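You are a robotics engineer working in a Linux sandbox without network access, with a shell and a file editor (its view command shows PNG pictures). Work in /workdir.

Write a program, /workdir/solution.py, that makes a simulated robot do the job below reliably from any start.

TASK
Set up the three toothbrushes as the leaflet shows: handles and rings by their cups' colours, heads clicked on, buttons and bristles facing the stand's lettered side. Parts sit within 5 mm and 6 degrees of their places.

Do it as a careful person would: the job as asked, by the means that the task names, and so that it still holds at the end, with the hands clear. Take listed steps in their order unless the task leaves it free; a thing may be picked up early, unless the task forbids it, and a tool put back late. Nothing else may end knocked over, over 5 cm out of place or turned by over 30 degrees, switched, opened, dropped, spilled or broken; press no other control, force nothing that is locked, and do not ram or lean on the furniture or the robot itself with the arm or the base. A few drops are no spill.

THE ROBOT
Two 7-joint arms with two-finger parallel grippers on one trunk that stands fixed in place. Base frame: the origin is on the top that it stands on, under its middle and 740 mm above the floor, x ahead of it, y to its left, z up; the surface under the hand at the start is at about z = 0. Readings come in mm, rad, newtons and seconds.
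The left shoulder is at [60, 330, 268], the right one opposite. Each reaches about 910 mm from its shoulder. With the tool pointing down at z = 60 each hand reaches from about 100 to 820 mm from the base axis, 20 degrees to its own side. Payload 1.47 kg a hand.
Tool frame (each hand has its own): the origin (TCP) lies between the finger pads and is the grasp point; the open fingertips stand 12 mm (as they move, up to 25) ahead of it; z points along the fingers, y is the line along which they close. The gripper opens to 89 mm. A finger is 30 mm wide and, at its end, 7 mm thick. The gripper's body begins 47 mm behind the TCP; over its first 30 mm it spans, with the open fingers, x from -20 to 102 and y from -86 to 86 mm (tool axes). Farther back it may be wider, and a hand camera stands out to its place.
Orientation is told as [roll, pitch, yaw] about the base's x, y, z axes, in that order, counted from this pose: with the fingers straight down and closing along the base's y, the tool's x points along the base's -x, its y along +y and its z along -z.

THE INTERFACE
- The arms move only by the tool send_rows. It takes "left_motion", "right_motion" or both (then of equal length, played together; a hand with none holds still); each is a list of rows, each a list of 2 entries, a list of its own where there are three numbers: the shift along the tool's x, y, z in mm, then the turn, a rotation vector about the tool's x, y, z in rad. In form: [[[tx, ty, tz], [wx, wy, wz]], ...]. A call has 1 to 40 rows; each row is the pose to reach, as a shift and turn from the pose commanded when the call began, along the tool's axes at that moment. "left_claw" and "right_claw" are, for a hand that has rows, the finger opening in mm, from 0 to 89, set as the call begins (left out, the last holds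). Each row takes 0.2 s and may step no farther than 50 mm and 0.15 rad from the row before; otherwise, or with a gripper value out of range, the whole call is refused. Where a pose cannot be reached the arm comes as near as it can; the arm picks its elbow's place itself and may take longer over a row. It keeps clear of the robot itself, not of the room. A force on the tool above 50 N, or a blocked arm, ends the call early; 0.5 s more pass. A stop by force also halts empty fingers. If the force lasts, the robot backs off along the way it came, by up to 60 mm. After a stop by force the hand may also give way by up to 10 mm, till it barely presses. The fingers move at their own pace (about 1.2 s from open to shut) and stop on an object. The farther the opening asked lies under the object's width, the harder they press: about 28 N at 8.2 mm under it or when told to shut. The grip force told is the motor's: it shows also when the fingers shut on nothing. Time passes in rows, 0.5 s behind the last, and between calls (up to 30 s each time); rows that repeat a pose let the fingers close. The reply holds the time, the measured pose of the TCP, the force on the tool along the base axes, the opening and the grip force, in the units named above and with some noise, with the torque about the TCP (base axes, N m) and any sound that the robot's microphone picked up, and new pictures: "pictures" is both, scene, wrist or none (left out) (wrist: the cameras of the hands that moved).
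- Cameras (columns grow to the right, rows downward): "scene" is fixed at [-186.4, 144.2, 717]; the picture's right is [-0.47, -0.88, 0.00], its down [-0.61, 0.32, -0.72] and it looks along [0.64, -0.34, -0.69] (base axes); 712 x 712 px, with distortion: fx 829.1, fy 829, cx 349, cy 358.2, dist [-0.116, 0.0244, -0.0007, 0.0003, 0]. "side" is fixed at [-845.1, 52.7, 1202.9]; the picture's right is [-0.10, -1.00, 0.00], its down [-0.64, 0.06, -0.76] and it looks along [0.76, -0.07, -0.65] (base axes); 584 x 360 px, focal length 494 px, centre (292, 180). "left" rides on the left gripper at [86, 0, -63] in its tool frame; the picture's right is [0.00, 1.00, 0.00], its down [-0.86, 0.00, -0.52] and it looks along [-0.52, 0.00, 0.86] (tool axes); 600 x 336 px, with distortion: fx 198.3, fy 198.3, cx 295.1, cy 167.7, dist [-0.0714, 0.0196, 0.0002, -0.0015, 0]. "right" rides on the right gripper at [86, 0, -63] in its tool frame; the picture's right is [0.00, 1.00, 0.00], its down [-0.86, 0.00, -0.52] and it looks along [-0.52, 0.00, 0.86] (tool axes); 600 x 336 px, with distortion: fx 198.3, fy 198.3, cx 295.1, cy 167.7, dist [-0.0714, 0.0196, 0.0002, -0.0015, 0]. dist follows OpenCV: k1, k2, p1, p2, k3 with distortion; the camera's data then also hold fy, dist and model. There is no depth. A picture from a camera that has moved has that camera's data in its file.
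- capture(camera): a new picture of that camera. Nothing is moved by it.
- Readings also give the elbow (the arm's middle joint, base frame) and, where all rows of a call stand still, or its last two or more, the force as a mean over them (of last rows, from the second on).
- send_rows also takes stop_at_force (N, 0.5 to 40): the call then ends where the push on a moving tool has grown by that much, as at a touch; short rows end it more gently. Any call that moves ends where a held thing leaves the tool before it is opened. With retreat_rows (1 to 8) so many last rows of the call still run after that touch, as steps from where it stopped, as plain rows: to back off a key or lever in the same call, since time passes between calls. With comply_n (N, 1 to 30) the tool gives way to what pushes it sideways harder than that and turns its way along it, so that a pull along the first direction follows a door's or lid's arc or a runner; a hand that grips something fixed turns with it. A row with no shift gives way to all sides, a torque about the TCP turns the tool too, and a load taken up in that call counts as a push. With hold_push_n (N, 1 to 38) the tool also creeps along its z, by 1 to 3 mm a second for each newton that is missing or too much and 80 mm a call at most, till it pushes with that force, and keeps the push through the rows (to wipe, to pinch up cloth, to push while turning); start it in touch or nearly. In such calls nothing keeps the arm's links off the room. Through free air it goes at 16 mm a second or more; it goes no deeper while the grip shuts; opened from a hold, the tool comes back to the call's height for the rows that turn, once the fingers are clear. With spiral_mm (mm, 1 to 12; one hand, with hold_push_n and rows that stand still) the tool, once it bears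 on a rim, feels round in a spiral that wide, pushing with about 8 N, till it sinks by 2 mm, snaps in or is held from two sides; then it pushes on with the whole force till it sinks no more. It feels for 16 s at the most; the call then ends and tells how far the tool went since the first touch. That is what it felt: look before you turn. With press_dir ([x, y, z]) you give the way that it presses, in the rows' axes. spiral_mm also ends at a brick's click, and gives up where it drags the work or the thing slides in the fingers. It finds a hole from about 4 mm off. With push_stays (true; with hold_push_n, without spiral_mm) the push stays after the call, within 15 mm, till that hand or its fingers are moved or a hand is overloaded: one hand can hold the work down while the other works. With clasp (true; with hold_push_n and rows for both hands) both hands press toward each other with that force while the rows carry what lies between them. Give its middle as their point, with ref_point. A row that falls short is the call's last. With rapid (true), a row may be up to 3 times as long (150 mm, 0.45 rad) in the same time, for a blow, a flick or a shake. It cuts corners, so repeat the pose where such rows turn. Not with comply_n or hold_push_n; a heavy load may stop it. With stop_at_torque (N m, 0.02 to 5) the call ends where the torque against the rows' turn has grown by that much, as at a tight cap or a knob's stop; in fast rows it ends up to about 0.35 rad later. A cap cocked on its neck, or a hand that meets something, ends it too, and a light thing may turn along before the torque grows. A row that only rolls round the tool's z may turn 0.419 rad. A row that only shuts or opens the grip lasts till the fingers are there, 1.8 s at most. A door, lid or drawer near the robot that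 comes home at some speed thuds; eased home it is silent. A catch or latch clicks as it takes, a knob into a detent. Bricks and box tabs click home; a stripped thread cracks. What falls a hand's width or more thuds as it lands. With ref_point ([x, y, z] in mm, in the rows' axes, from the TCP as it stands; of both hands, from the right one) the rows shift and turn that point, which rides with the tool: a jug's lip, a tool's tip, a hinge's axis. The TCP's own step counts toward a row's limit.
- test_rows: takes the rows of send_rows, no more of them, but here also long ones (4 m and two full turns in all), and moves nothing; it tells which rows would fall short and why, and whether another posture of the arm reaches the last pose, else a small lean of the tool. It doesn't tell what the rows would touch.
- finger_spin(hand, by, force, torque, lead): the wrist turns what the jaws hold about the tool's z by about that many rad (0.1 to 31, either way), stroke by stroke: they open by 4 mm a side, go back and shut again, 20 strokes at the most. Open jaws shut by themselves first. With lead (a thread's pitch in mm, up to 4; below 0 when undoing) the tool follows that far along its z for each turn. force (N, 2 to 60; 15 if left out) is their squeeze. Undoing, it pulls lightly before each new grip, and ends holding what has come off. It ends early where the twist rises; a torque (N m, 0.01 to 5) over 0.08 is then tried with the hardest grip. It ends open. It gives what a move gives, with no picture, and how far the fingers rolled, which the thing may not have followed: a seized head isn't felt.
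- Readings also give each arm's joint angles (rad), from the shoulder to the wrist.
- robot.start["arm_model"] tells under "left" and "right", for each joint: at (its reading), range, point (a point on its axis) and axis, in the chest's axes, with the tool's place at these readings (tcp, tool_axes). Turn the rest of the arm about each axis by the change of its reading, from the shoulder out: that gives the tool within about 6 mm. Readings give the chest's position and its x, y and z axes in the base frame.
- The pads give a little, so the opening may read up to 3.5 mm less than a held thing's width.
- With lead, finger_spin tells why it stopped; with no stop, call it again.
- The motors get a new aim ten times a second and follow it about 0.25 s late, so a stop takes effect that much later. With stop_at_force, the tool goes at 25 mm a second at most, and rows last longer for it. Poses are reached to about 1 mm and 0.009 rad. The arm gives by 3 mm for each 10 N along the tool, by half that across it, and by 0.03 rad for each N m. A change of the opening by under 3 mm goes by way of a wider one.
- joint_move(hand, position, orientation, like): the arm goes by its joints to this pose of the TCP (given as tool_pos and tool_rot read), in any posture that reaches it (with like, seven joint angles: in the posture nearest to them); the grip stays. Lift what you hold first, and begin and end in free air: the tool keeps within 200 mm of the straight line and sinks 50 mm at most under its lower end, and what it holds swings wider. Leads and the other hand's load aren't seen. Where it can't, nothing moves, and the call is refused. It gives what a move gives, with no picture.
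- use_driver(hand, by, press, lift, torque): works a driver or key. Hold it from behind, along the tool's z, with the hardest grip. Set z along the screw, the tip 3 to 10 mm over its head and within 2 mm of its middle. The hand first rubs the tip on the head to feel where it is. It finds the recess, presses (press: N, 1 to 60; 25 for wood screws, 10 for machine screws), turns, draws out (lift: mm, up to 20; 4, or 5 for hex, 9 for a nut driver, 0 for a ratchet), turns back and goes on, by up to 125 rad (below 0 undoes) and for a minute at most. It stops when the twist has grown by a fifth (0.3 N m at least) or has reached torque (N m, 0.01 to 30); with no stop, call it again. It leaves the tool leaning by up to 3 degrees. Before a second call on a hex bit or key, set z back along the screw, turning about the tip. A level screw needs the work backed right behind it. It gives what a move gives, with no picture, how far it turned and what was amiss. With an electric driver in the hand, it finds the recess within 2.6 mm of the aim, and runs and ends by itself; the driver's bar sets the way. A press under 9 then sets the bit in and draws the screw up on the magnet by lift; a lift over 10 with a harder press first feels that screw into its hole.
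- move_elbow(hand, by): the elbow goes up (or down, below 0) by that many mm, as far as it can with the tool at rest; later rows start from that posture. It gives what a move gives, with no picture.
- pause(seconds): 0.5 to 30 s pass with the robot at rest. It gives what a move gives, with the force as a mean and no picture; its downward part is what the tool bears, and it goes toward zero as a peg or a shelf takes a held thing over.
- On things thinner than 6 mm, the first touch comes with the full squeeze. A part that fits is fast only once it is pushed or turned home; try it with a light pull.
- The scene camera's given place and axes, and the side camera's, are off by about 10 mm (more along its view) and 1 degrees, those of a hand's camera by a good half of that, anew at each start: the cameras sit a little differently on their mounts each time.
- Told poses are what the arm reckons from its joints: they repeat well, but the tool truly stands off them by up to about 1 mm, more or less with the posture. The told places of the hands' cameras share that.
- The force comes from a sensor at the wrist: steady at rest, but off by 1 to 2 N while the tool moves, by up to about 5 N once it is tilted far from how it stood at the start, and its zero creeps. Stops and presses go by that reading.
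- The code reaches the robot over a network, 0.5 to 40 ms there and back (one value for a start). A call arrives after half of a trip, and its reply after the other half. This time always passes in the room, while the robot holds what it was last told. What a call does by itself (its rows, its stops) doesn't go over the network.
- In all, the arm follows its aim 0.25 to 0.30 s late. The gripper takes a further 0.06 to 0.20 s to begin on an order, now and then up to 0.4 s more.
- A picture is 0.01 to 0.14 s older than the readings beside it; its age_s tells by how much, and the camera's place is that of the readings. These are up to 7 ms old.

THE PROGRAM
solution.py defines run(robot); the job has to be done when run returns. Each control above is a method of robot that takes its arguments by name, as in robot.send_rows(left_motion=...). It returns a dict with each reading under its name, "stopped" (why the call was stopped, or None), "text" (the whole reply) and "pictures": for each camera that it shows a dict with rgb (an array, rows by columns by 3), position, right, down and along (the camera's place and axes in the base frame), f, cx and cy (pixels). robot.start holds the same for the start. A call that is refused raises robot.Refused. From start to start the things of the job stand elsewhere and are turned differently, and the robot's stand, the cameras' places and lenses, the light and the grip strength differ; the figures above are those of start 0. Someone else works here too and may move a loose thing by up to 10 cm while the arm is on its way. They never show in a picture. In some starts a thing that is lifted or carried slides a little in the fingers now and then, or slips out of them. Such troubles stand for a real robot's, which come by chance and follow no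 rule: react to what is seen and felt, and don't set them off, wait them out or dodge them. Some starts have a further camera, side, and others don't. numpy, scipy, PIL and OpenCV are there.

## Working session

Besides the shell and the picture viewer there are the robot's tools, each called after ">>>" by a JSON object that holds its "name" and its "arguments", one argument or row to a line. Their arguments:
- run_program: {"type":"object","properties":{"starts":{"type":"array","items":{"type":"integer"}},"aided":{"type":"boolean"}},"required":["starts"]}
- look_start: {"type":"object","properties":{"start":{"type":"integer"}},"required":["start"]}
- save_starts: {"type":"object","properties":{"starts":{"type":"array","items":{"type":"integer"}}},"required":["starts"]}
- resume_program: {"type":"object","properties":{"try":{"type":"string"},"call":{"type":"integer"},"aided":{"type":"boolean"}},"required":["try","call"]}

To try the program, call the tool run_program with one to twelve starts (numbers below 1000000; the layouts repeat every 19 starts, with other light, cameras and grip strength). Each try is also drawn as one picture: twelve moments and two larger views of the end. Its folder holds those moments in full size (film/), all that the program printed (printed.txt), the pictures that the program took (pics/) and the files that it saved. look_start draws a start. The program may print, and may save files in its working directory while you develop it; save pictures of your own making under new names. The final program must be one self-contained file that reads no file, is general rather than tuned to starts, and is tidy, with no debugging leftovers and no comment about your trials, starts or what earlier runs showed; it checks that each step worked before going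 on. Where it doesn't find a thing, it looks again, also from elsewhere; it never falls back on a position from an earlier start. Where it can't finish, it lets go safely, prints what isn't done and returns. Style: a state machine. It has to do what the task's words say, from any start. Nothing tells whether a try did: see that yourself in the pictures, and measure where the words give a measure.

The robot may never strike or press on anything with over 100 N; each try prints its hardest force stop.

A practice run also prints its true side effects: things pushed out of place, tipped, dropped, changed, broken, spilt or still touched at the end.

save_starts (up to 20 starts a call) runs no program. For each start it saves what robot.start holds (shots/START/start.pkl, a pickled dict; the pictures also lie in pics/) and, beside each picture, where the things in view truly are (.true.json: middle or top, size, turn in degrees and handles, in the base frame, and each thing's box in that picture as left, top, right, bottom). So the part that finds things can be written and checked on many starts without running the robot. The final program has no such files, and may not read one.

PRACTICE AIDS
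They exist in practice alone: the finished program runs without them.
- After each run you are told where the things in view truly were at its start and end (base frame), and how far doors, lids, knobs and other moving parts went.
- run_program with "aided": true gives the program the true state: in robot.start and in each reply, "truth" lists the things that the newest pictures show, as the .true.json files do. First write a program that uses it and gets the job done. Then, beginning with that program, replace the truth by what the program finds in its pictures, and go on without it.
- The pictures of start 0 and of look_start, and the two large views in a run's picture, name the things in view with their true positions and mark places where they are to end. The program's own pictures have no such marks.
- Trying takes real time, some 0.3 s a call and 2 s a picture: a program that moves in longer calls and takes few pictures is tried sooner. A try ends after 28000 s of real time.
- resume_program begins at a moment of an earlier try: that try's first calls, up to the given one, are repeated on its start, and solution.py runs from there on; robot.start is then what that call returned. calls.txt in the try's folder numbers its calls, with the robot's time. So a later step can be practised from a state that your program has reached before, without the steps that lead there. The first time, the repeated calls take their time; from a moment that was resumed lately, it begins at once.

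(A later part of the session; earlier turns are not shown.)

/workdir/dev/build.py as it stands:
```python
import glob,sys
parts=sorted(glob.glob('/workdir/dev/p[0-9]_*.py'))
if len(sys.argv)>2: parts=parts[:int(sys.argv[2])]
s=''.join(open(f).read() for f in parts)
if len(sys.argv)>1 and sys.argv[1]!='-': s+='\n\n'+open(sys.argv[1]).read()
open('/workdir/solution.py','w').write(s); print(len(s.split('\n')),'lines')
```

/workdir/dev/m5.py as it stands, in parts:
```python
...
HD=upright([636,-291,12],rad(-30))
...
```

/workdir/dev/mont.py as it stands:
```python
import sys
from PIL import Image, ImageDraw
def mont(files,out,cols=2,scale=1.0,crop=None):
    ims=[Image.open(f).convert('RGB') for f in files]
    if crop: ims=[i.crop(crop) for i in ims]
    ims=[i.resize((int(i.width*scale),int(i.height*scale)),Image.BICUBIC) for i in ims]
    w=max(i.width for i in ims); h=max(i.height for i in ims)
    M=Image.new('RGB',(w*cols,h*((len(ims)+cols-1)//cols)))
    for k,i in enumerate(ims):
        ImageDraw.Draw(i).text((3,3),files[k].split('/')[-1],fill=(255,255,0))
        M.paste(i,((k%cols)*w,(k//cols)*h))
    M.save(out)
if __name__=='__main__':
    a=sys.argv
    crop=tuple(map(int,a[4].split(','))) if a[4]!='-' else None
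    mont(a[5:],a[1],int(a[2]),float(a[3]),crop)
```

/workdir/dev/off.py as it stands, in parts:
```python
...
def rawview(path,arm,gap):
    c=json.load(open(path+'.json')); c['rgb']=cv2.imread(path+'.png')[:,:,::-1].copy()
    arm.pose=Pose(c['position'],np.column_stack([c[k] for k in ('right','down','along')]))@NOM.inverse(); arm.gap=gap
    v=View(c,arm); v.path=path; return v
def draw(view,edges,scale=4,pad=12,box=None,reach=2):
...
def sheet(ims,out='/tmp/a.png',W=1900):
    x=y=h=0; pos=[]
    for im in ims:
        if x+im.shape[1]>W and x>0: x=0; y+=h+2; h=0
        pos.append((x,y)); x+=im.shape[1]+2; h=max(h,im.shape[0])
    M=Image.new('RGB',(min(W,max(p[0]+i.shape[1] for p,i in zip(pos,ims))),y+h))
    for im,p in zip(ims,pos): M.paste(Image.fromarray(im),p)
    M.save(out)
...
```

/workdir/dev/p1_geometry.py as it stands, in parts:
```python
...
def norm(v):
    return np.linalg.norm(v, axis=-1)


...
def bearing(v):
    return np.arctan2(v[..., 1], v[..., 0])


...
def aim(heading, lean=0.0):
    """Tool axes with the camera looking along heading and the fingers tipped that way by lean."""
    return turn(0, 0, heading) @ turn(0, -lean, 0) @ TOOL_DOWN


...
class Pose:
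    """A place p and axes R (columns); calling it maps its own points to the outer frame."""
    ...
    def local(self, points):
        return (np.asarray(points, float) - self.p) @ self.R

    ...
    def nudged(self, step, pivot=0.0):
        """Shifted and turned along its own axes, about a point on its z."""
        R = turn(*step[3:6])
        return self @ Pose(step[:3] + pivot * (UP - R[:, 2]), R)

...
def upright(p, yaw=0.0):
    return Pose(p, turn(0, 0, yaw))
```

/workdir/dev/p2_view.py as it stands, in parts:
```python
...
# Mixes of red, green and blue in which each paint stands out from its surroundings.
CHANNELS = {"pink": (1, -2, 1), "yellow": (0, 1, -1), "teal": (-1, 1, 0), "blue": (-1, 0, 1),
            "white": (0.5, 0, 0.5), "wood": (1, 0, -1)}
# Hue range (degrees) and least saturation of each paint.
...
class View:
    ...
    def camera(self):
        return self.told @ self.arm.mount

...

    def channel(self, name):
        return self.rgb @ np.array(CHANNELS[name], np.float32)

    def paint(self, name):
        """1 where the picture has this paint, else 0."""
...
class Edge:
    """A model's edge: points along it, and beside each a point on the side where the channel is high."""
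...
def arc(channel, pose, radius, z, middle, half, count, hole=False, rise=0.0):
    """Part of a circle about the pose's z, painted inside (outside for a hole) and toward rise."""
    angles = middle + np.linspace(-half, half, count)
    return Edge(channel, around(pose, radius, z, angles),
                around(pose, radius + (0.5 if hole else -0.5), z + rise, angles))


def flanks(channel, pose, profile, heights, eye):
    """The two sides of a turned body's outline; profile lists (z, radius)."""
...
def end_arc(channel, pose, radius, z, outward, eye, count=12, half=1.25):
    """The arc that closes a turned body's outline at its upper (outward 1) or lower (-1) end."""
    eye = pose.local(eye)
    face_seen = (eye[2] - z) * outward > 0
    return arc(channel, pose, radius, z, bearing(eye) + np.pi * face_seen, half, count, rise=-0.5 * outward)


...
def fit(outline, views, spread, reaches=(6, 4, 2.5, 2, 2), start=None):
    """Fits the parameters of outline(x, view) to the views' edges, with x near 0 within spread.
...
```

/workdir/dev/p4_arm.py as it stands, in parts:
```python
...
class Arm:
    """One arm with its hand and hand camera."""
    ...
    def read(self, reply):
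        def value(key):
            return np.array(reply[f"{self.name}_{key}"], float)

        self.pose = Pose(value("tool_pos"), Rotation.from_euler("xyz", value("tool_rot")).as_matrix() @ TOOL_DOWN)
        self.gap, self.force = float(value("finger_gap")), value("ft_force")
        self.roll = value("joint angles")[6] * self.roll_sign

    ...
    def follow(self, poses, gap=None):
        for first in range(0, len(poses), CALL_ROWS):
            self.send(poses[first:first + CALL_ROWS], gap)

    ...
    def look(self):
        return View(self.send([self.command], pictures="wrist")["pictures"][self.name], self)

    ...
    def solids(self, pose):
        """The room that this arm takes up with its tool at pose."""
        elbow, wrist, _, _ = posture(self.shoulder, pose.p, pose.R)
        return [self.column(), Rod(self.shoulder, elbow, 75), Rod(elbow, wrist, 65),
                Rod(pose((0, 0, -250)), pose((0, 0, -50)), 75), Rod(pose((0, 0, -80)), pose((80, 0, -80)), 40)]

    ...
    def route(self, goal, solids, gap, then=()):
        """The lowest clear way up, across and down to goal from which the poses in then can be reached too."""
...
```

View /tmp/a.png

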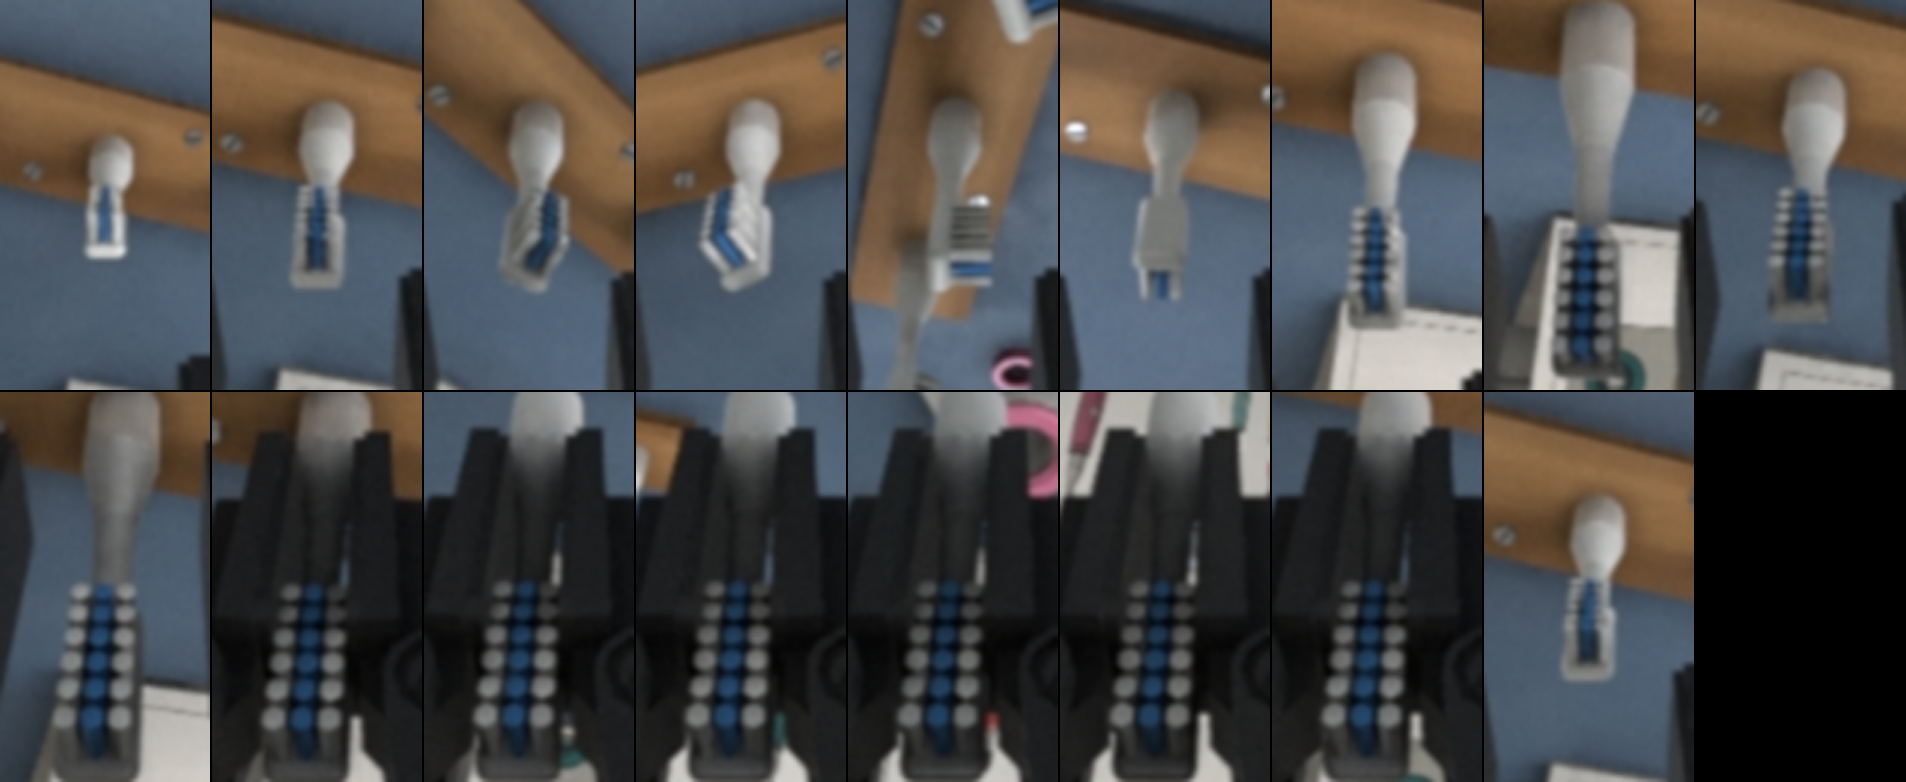

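```bash
cd /workdir; python3 - <<'EOF'
s=open('dev/p2_view.py').read()
s=s.replace('''"blue": (-1, 0, 1),
            "white": (0.5, 0, 0.5), "wood": (1, 0, -1)}''','''"blue": (-1, 0, 1)}''')
s=s.replace('''    def channel(self, name):
''','''    def channel(self, name):
        if name == "white":
            return 2 * self.rgb.min(2) - self.rgb.max(2)
''')
open('dev/p2_view.py','w').write(s)
EOF
cat > dev/m6.py <<'EOF'
exec(open('dev/m5.py').read().split("if __name__")[0])
def line(ch,pose,a,b,toward,n,valid=True):
    p=np.linspace(a,b,n); return Edge(ch,pose(p),pose(p+0.5*np.array(toward)),valid)
N=np.array([8,8,20,3.6,36,3.2, 6,-2,2,79, 1.4,-11,55,76.5])
def head(pose,v,sh):
    r0,r1,z1,r2,z2,r3,w,yf,yb,top,hw,d,t0,t1=N+sh
    eye=v.camera.p; e=pose.local(eye)
    prof=[(0,r0),(z1,r1),(z2,r2),(52,r3)]
    E=flanks('white',pose,prof,np.arange(2,42,3.),eye)+[end_arc('white',pose,r0,0,-1,eye,count=7,half=1)]
    front=-e[1]>0.9*norm(e[:2]); ax=abs(e[1])>0.9*norm(e[:2])
    for s in (1,-1):
        y=(yf if e[1]<0 else yb) if s*e[0]<w else (yb if e[1]<0 else yf)
        E.append(line('white',pose,(s*w,y,66),(s*w,y,78),(-s,0,0),5,ax))
        E.append(line('blue',pose,(s*hw,d,t0+1),(s*hw,d,t1-1),(-s,0,0),10,front))
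        E.append(line('blue',pose,(s*hw,d+2,t1-1.4),(s*hw,-4,t1-1.4),(-s,0,0),4,e[2]>110))
    E.append(line('white',pose,(-4,yb if e[1]<0 else yf,top),(4,yb if e[1]<0 else yf,top),(0,0,-1),4,front))
    E.append(line('blue',pose,(-.3,d,t0),(.3,d,t0),(0,0,1),2,front))
    if abs(e[0])>.9*norm(e[:2]):
        E+=[line('blue',pose,(-.3,d,t1),(.3,d,t1),(0,1,0),2),line('white',pose,(6*np.sign(e[0]),yb,58),(6*np.sign(e[0]),yb,77),(0,-1,0),6)]
    return E
def out(x,v): return head(HD.nudged(x[:6],0),v,x[6:])
W=V[6:16]
x,q=fit(out,W,[2,2,.001,.01,.01,.01]+[.5,.5,3,1,3,1, 1,1,1,.1, .5,2,2,2],reaches=(4,3,2,2,2)); print(x[:3],np.degrees(x[3:6]),q)
print(N+x[6:])
ims=[draw(v,out(x,v),5,pad=8) for v in W[1:]]
R=upright([511,-245,0])
def ring(pose,v,sh):
    eye=v.camera.p; b=bearing(pose.local(eye))
    return [end_arc('pink',pose,11.5+sh[0],8+sh[1],1,eye,half=1.4),end_arc('pink',pose,11.5+sh[2],sh[3],-1,eye,half=1.4),arc('pink',pose,7.5+sh[4],8+sh[5],b,1,6,hole=True),arc('pink',pose,7.5+sh[4],0+sh[6],b+np.pi,1,6,hole=True)]
o2=lambda x,v: ring(R.nudged([x[0],x[1],0,0,0,0]),v,x[2:])
x,q=fit(o2,V[3:6],[2,2,1,.01,1,.01,1,.01,.01]); print(x,q)
sheet(ims+[draw(v,o2(x,v),5) for v in V[3:6]])
EOF
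python3 dev/m6.py
```

```text
[-0.44  2.05 -0.  ] [0.11 0.08 0.18] [0.9  0.97 0.91 1.   0.88 0.92 0.73 0.76 0.94 0.8 ]
[  8.16   8.22  19.06   4.05  35.88   3.41   5.87  -1.85   1.72  78.98   1.38 -10.79  56.13  77.36]
[ 0.26  0.77 -0.62 -0.   -0.6  -0.    0.39 -0.    0.  ] [0.97 0.81 0.92]
```

View /tmp/a.png

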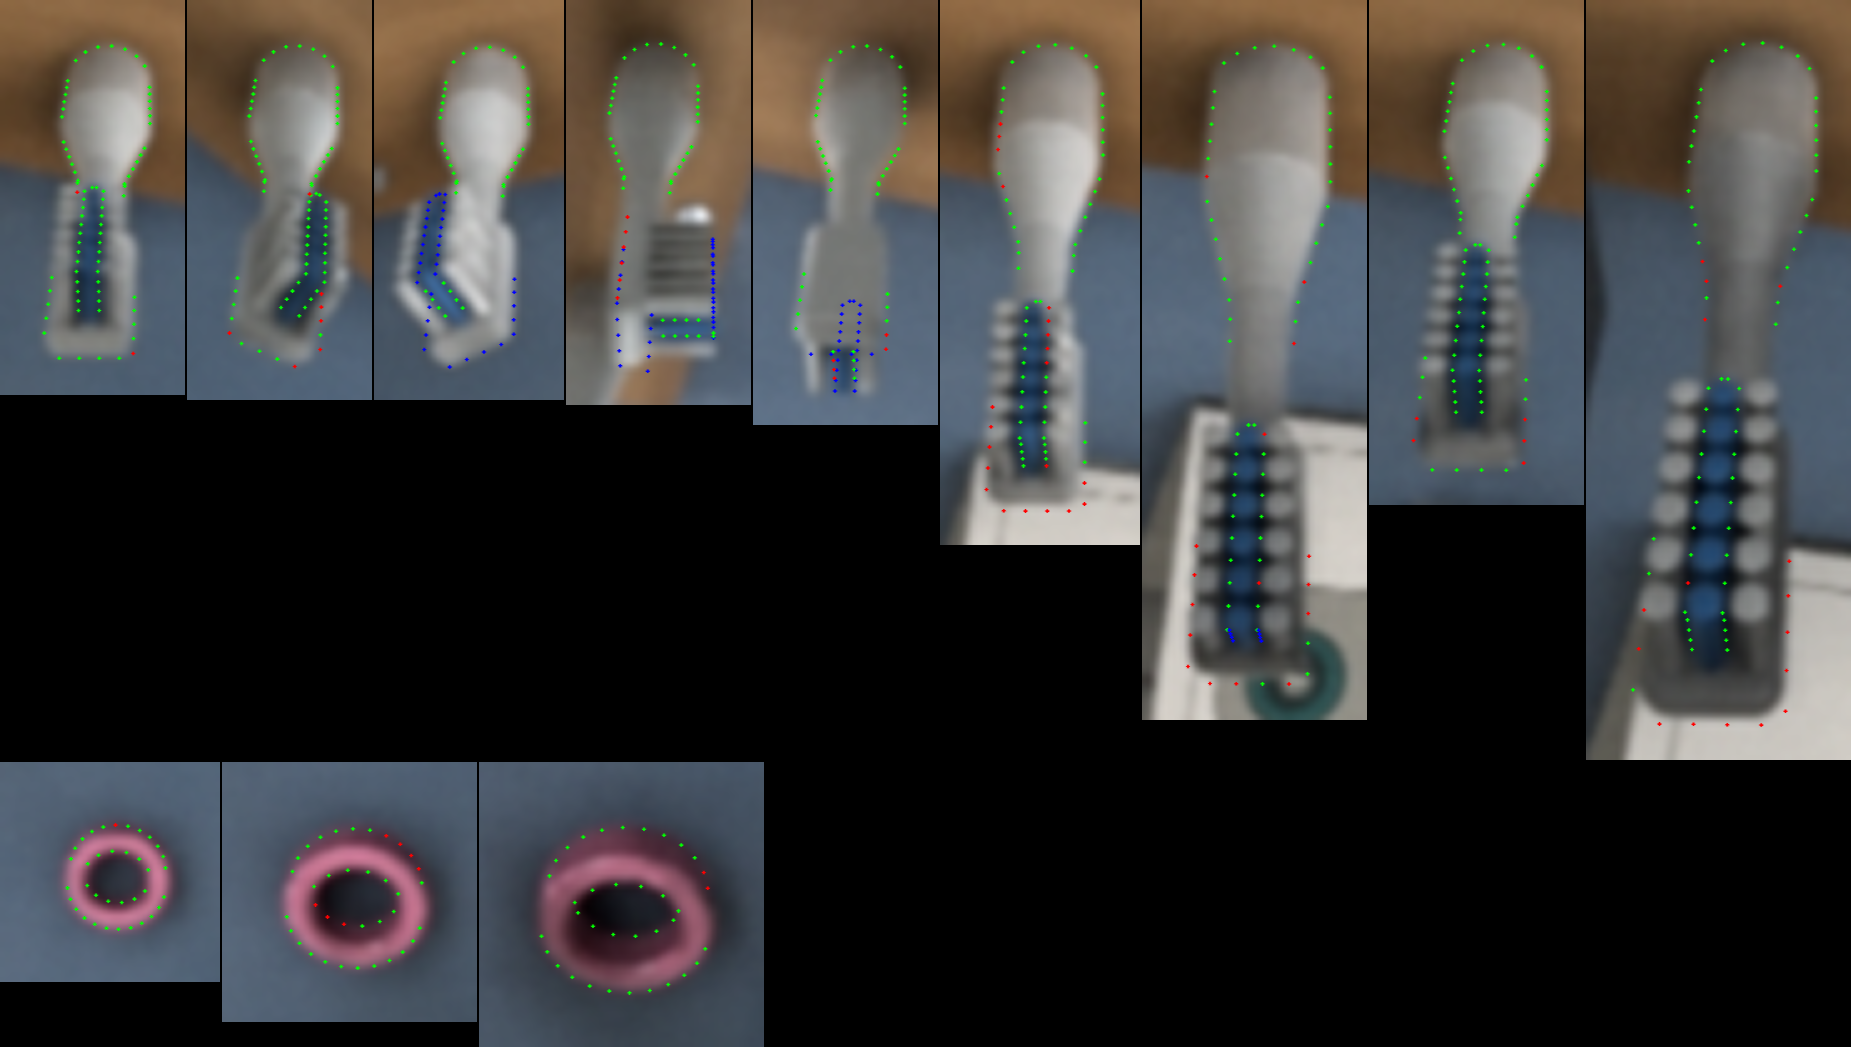

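```bash
cd /workdir; cat > dev/m7.py <<'EOF'
exec(open('dev/m5.py').read().split("if __name__")[0])
ims=[]
for n,g in ((57,22.4),(62,22.4),(64,22.4),(68,42),(69,42),(84,11.5),(106,11.5),(111,35),(112,35)):
    v=rawview(f'runs/007_start0/pics/{n:03d}_right',arm,g); print(n,v.tool.p)
    box=(245,120,345,290)
    im=draw(v,[],3,box=box); ims.append(im)
    if n in (57,64,68):
        c=v.channel('pink')/(v.rgb.sum(2)+60)*600; c=np.clip(c,0,255)[box[1]:box[3],box[0]:box[2]].astype(np.uint8)
        ims.append(cv2.cvtColor(cv2.resize(c,None,fx=3,fy=3,interpolation=cv2.INTER_CUBIC),cv2.COLOR_GRAY2RGB))
sheet(ims)
EOF
python3 dev/m7.py
```

```text
57 [ 511.37 -244.73   24.82]
62 [447.43 -42.76 203.59]
64 [446.53 -44.05 170.72]
68 [447.87 -42.92 229.79]
69 [447.87 -42.92 229.89]
84 [447.47 -42.8  231.43]
106 [447.84 -42.31 204.85]
111 [447.91 -42.83 289.61]
112 [448.   -42.83 289.61]
```

View /tmp/a.png

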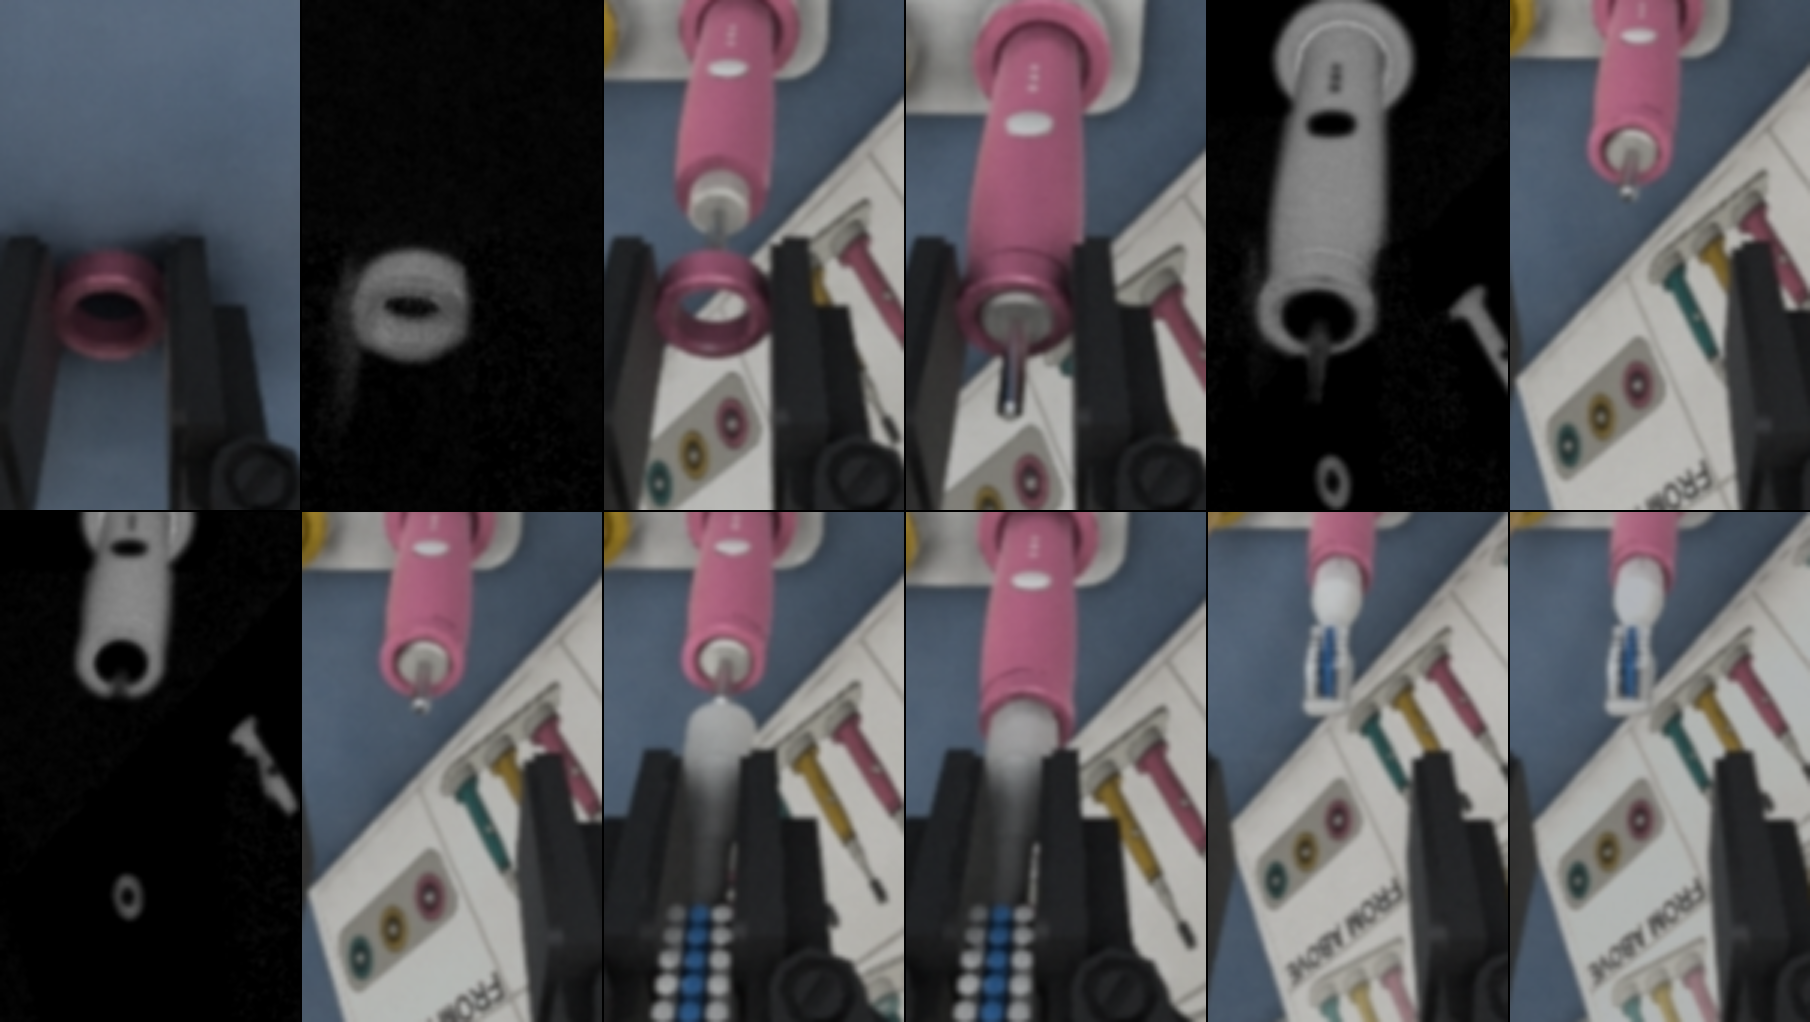

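```bash
cd /workdir; cat > dev/x3.py <<'EOF'
import pickle
def run(robot):
    L=Arm(robot,'left'); A=Arm(robot,'right'); log=[]
    for a,o in ((L,A),(A,L)):
        for roll in np.sign(a.roll)*np.array([2.1,0,-2.1]):
            p=np.array([*a.command.p[:2],335]); g=Pose(p,aim(bearing(p-a.shoulder)+np.pi-roll))
            r=a.route(g,o.solids(o.pose),89)
            if r is None: print('no route',a.name,roll); continue
            a.follow(r); v=a.look(); log.append((a.name,v.tool.p,v.tool.R,v.gap))
    pickle.dump(log,open('log.pkl','wb'))
EOF
python3 dev/build.py dev/x3.py 4
```

```text
543 lines
```

>>> {"name": "run_program", "arguments": {
  "starts": [1,2,4,5,10,16],
  "aided": true
}}

```text
start 1: the program ran to its end; ended at 26 s after 18 calls; force stops 0; side effects: none; picture: runs/014_start1/film.png
truly, at the start (base frame, mm): charging stand middle [407.0, -133.0, 17.0], turned -80.0 degrees; pink toothbrush handle middle [445.0, 165.0, 88.0], turned -60.0 degrees; pink ring middle [305.0, -241.0, 4.0], turned 166.0 degrees; yellow toothbrush handle middle [445.0, 95.0, 88.0], turned -115.0 degrees; yellow ring middle [361.0, 84.0, 4.0], turned 60.0 degrees; teal toothbrush handle middle [445.0, 235.0, 88.0], turned -80.0 degrees; teal ring middle [266.0, -74.0, 4.0], turned 54.0 degrees; brush head middle [443.0, -294.0, 52.0], turned -110.0 degrees; brush head middle [443.0, -355.0, 52.0], turned -75.0 degrees; brush head middle [444.0, -416.0, 52.0], turned -55.0 degrees; leaflet middle [619.0, -85.0, 133.0], turned -90.0 degrees
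truly, at the end (base frame, mm): charging stand middle [407.0, -133.0, 17.0], turned -80.0 degrees; pink toothbrush handle middle [445.0, 165.0, 88.0], turned -60.0 degrees; pink ring middle [305.0, -241.0, 4.0], turned 166.0 degrees; yellow toothbrush handle middle [445.0, 95.0, 88.0], turned -115.0 degrees; yellow ring middle [361.0, 84.0, 4.0], turned 60.0 degrees; teal toothbrush handle middle [445.0, 235.0, 88.0], turned -80.0 degrees; teal ring middle [266.0, -74.0, 4.0], turned 54.0 degrees; brush head middle [443.0, -294.0, 52.0], turned -110.0 degrees; brush head middle [443.0, -355.0, 52.0], turned -75.0 degrees; brush head middle [444.0, -416.0, 52.0], turned -55.0 degrees; leaflet middle [619.0, -85.0, 133.0], turned -90.0 degrees

start 2: the program ran to its end; ended at 26 s after 18 calls; force stops 0; side effects: none; picture: runs/014_start2/film.png
truly, at the start (base frame, mm): charging stand middle [375.0, -178.0, 17.0], turned 109.0 degrees; pink toothbrush handle middle [269.0, 78.0, 88.0], turned -15.0 degrees; pink ring middle [451.0, -356.0, 4.0], turned 159.0 degrees; yellow toothbrush handle middle [318.0, 28.0, 88.0], turned -70.0 degrees; yellow ring middle [202.0, -184.0, 4.0], turned -162.0 degrees; teal toothbrush handle middle [219.0, 127.0, 88.0], turned -35.0 degrees; teal ring middle [317.0, -313.0, 4.0], turned 131.0 degrees; brush head middle [592.0, -248.0, 52.0], turned -65.0 degrees; brush head middle [636.0, -291.0, 52.0], turned -30.0 degrees; brush head middle [678.0, -334.0, 52.0], turned -10.0 degrees; leaflet middle [622.0, -42.0, 133.0], turned -41.0 degrees
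truly, at the end (base frame, mm): charging stand middle [375.0, -178.0, 17.0], turned 109.0 degrees; pink toothbrush handle middle [269.0, 78.0, 88.0], turned -15.0 degrees; pink ring middle [451.0, -356.0, 4.0], turned 159.0 degrees; yellow toothbrush handle middle [318.0, 28.0, 88.0], turned -70.0 degrees; yellow ring middle [202.0, -184.0, 4.0], turned -162.0 degrees; teal toothbrush handle middle [219.0, 127.0, 88.0], turned -35.0 degrees; teal ring middle [317.0, -313.0, 4.0], turned 131.0 degrees; brush head middle [592.0, -248.0, 52.0], turned -65.0 degrees; brush head middle [636.0, -291.0, 52.0], turned -30.0 degrees; brush head middle [678.0, -334.0, 52.0], turned -10.0 degrees; leaflet middle [622.0, -42.0, 133.0], turned -41.0 degrees

start 4: the program ran to its end; ended at 24 s after 18 calls; force stops 0; side effects: none; picture: runs/014_start4/film.png
truly, at the start (base frame, mm): charging stand middle [424.0, 255.0, 17.0], turned -151.0 degrees; pink toothbrush handle middle [445.0, 465.0, 88.0], turned -60.0 degrees; pink ring middle [245.0, 181.0, 4.0], turned -178.0 degrees; yellow toothbrush handle middle [445.0, 395.0, 88.0], turned -115.0 degrees; yellow ring middle [294.0, 392.0, 4.0], turned -30.0 degrees; teal toothbrush handle middle [445.0, 535.0, 88.0], turned -80.0 degrees; teal ring middle [168.0, 267.0, 4.0], turned -50.0 degrees; brush head middle [443.0, 6.0, 52.0], turned -110.0 degrees; brush head middle [443.0, -55.0, 52.0], turned -75.0 degrees; brush head middle [444.0, -116.0, 52.0], turned -55.0 degrees; leaflet middle [655.0, 114.0, 133.0], turned -90.0 degrees
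truly, at the end (base frame, mm): charging stand middle [424.0, 255.0, 17.0], turned -151.0 degrees; pink toothbrush handle middle [445.0, 465.0, 88.0], turned -60.0 degrees; pink ring middle [245.0, 181.0, 4.0], turned -178.0 degrees; yellow toothbrush handle middle [445.0, 395.0, 88.0], turned -115.0 degrees; yellow ring middle [294.0, 392.0, 4.0], turned -30.0 degrees; teal toothbrush handle middle [445.0, 535.0, 88.0], turned -80.0 degrees; teal ring middle [168.0, 267.0, 4.0], turned -50.0 degrees; brush head middle [443.0, 6.0, 52.0], turned -110.0 degrees; brush head middle [443.0, -55.0, 52.0], turned -75.0 degrees; brush head middle [444.0, -116.0, 52.0], turned -55.0 degrees; leaflet middle [655.0, 114.0, 133.0], turned -90.0 degrees

start 5: the program ran to its end; ended at 25 s after 18 calls; force stops 0; side effects: none; picture: runs/014_start5/film.png
truly, at the start (base frame, mm): charging stand middle [286.0, -102.0, 17.0], turned 17.0 degrees; pink toothbrush handle middle [127.0, 148.0, 88.0], turned -15.0 degrees; pink ring middle [206.0, -258.0, 4.0], turned -79.0 degrees; yellow toothbrush handle middle [177.0, 99.0, 88.0], turned -70.0 degrees; yellow ring middle [213.0, 35.0, 4.0], turned -40.0 degrees; teal toothbrush handle middle [78.0, 198.0, 88.0], turned -35.0 degrees; teal ring middle [130.0, -168.0, 4.0], turned 131.0 degrees; brush head middle [451.0, -178.0, 52.0], turned -65.0 degrees; brush head middle [494.0, -221.0, 52.0], turned -30.0 degrees; brush head middle [537.0, -263.0, 52.0], turned -10.0 degrees; leaflet middle [522.0, 35.0, 133.0], turned -38.0 degrees
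truly, at the end (base frame, mm): charging stand middle [286.0, -102.0, 17.0], turned 17.0 degrees; pink toothbrush handle middle [127.0, 148.0, 88.0], turned -15.0 degrees; pink ring middle [206.0, -258.0, 4.0], turned -79.0 degrees; yellow toothbrush handle middle [177.0, 99.0, 88.0], turned -70.0 degrees; yellow ring middle [213.0, 35.0, 4.0], turned -40.0 degrees; teal toothbrush handle middle [78.0, 198.0, 88.0], turned -35.0 degrees; teal ring middle [130.0, -168.0, 4.0], turned 131.0 degrees; brush head middle [451.0, -178.0, 52.0], turned -65.0 degrees; brush head middle [494.0, -221.0, 52.0], turned -30.0 degrees; brush head middle [537.0, -263.0, 52.0], turned -10.0 degrees; leaflet middle [522.0, 35.0, 133.0], turned -38.0 degrees

start 10: the program ran to its end; ended at 25 s after 18 calls; force stops 0; side effects: none; picture: runs/014_start10/film.png
truly, at the start (base frame, mm): charging stand middle [333.0, -100.0, 17.0], turned -60.0 degrees; pink toothbrush handle middle [163.0, 113.0, 88.0], turned -15.0 degrees; pink ring middle [399.0, -298.0, 4.0], turned -14.0 degrees; yellow toothbrush handle middle [212.0, 64.0, 88.0], turned -70.0 degrees; yellow ring middle [217.0, -149.0, 4.0], turned 109.0 degrees; teal toothbrush handle middle [113.0, 163.0, 88.0], turned -35.0 degrees; teal ring middle [231.0, -289.0, 4.0], turned -174.0 degrees; brush head middle [486.0, -213.0, 52.0], turned -65.0 degrees; brush head middle [529.0, -256.0, 52.0], turned -30.0 degrees; brush head middle [572.0, -299.0, 52.0], turned -10.0 degrees; leaflet middle [475.0, 48.0, 133.0], turned -41.0 degrees
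truly, at the end (base frame, mm): charging stand middle [333.0, -100.0, 17.0], turned -60.0 degrees; pink toothbrush handle middle [163.0, 113.0, 88.0], turned -15.0 degrees; pink ring middle [399.0, -298.0, 4.0], turned -14.0 degrees; yellow toothbrush handle middle [212.0, 64.0, 88.0], turned -70.0 degrees; yellow ring middle [217.0, -149.0, 4.0], turned 109.0 degrees; teal toothbrush handle middle [113.0, 163.0, 88.0], turned -35.0 degrees; teal ring middle [231.0, -289.0, 4.0], turned -174.0 degrees; brush head middle [486.0, -213.0, 52.0], turned -65.0 degrees; brush head middle [529.0, -256.0, 52.0], turned -30.0 degrees; brush head middle [572.0, -299.0, 52.0], turned -10.0 degrees; leaflet middle [475.0, 48.0, 133.0], turned -41.0 degrees

start 16: the program ran to its end; ended at 26 s after 18 calls; force stops 0; side effects: none; picture: runs/014_start16/film.png
truly, at the start (base frame, mm): charging stand middle [408.0, 214.0, 17.0], turned -70.0 degrees; pink toothbrush handle middle [445.0, 465.0, 88.0], turned -60.0 degrees; pink ring middle [128.0, 142.0, 4.0], turned 76.0 degrees; yellow toothbrush handle middle [445.0, 395.0, 88.0], turned -115.0 degrees; yellow ring middle [235.0, 296.0, 4.0], turned -92.0 degrees; teal toothbrush handle middle [445.0, 535.0, 88.0], turned -80.0 degrees; teal ring middle [225.0, 198.0, 4.0], turned -17.0 degrees; brush head middle [443.0, 6.0, 52.0], turned -110.0 degrees; brush head middle [443.0, -55.0, 52.0], turned -75.0 degrees; brush head middle [444.0, -116.0, 52.0], turned -55.0 degrees; leaflet middle [623.0, 58.0, 133.0], turned -86.0 degrees
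truly, at the end (base frame, mm): charging stand middle [408.0, 214.0, 17.0], turned -70.0 degrees; pink toothbrush handle middle [445.0, 465.0, 88.0], turned -60.0 degrees; pink ring middle [128.0, 142.0, 4.0], turned 76.0 degrees; yellow toothbrush handle middle [445.0, 395.0, 88.0], turned -115.0 degrees; yellow ring middle [235.0, 296.0, 4.0], turned -92.0 degrees; teal toothbrush handle middle [445.0, 535.0, 88.0], turned -80.0 degrees; teal ring middle [225.0, 198.0, 4.0], turned -17.0 degrees; brush head middle [443.0, 6.0, 52.0], turned -110.0 degrees; brush head middle [443.0, -55.0, 52.0], turned -75.0 degrees; brush head middle [444.0, -116.0, 52.0], turned -55.0 degrees; leaflet middle [623.0, 58.0, 133.0], turned -86.0 degrees
```

```bash
cd /workdir; ls runs runs/014_start1 runs/014_start1/pics
```

```text
runs:
002_start0
003_start16
004_start16
005_start16
006_start0
007_start0
008_start0
009_start5
010_start0
011_start0
012_start0
013_start0
014_start1
014_start10
014_start16
014_start2
014_start4
014_start5

runs/014_start1:
calls.txt
film
film.png
log.pkl
pics
printed.txt
solution.py

runs/014_start1/pics:
000_left.json
000_left.png
000_right.json
000_right.png
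000_scene.json
000_scene.png
000_side.json
000_side.png
003_left.json
003_left.png
007_left.json
007_left.png
010_left.json
010_left.png
014_right.json
014_right.png
018_right.json
018_right.png
021_right.json
021_right.png
```

```bash
cd /workdir; cat runs/014_start*/printed.txt; python3 dev/mont.py /tmp/a.png 3 1.0 - $(ls runs/014_start5/pics/0*.png runs/014_start16/pics/0*.png | grep -v 000_)
```

```text
(no output)
```

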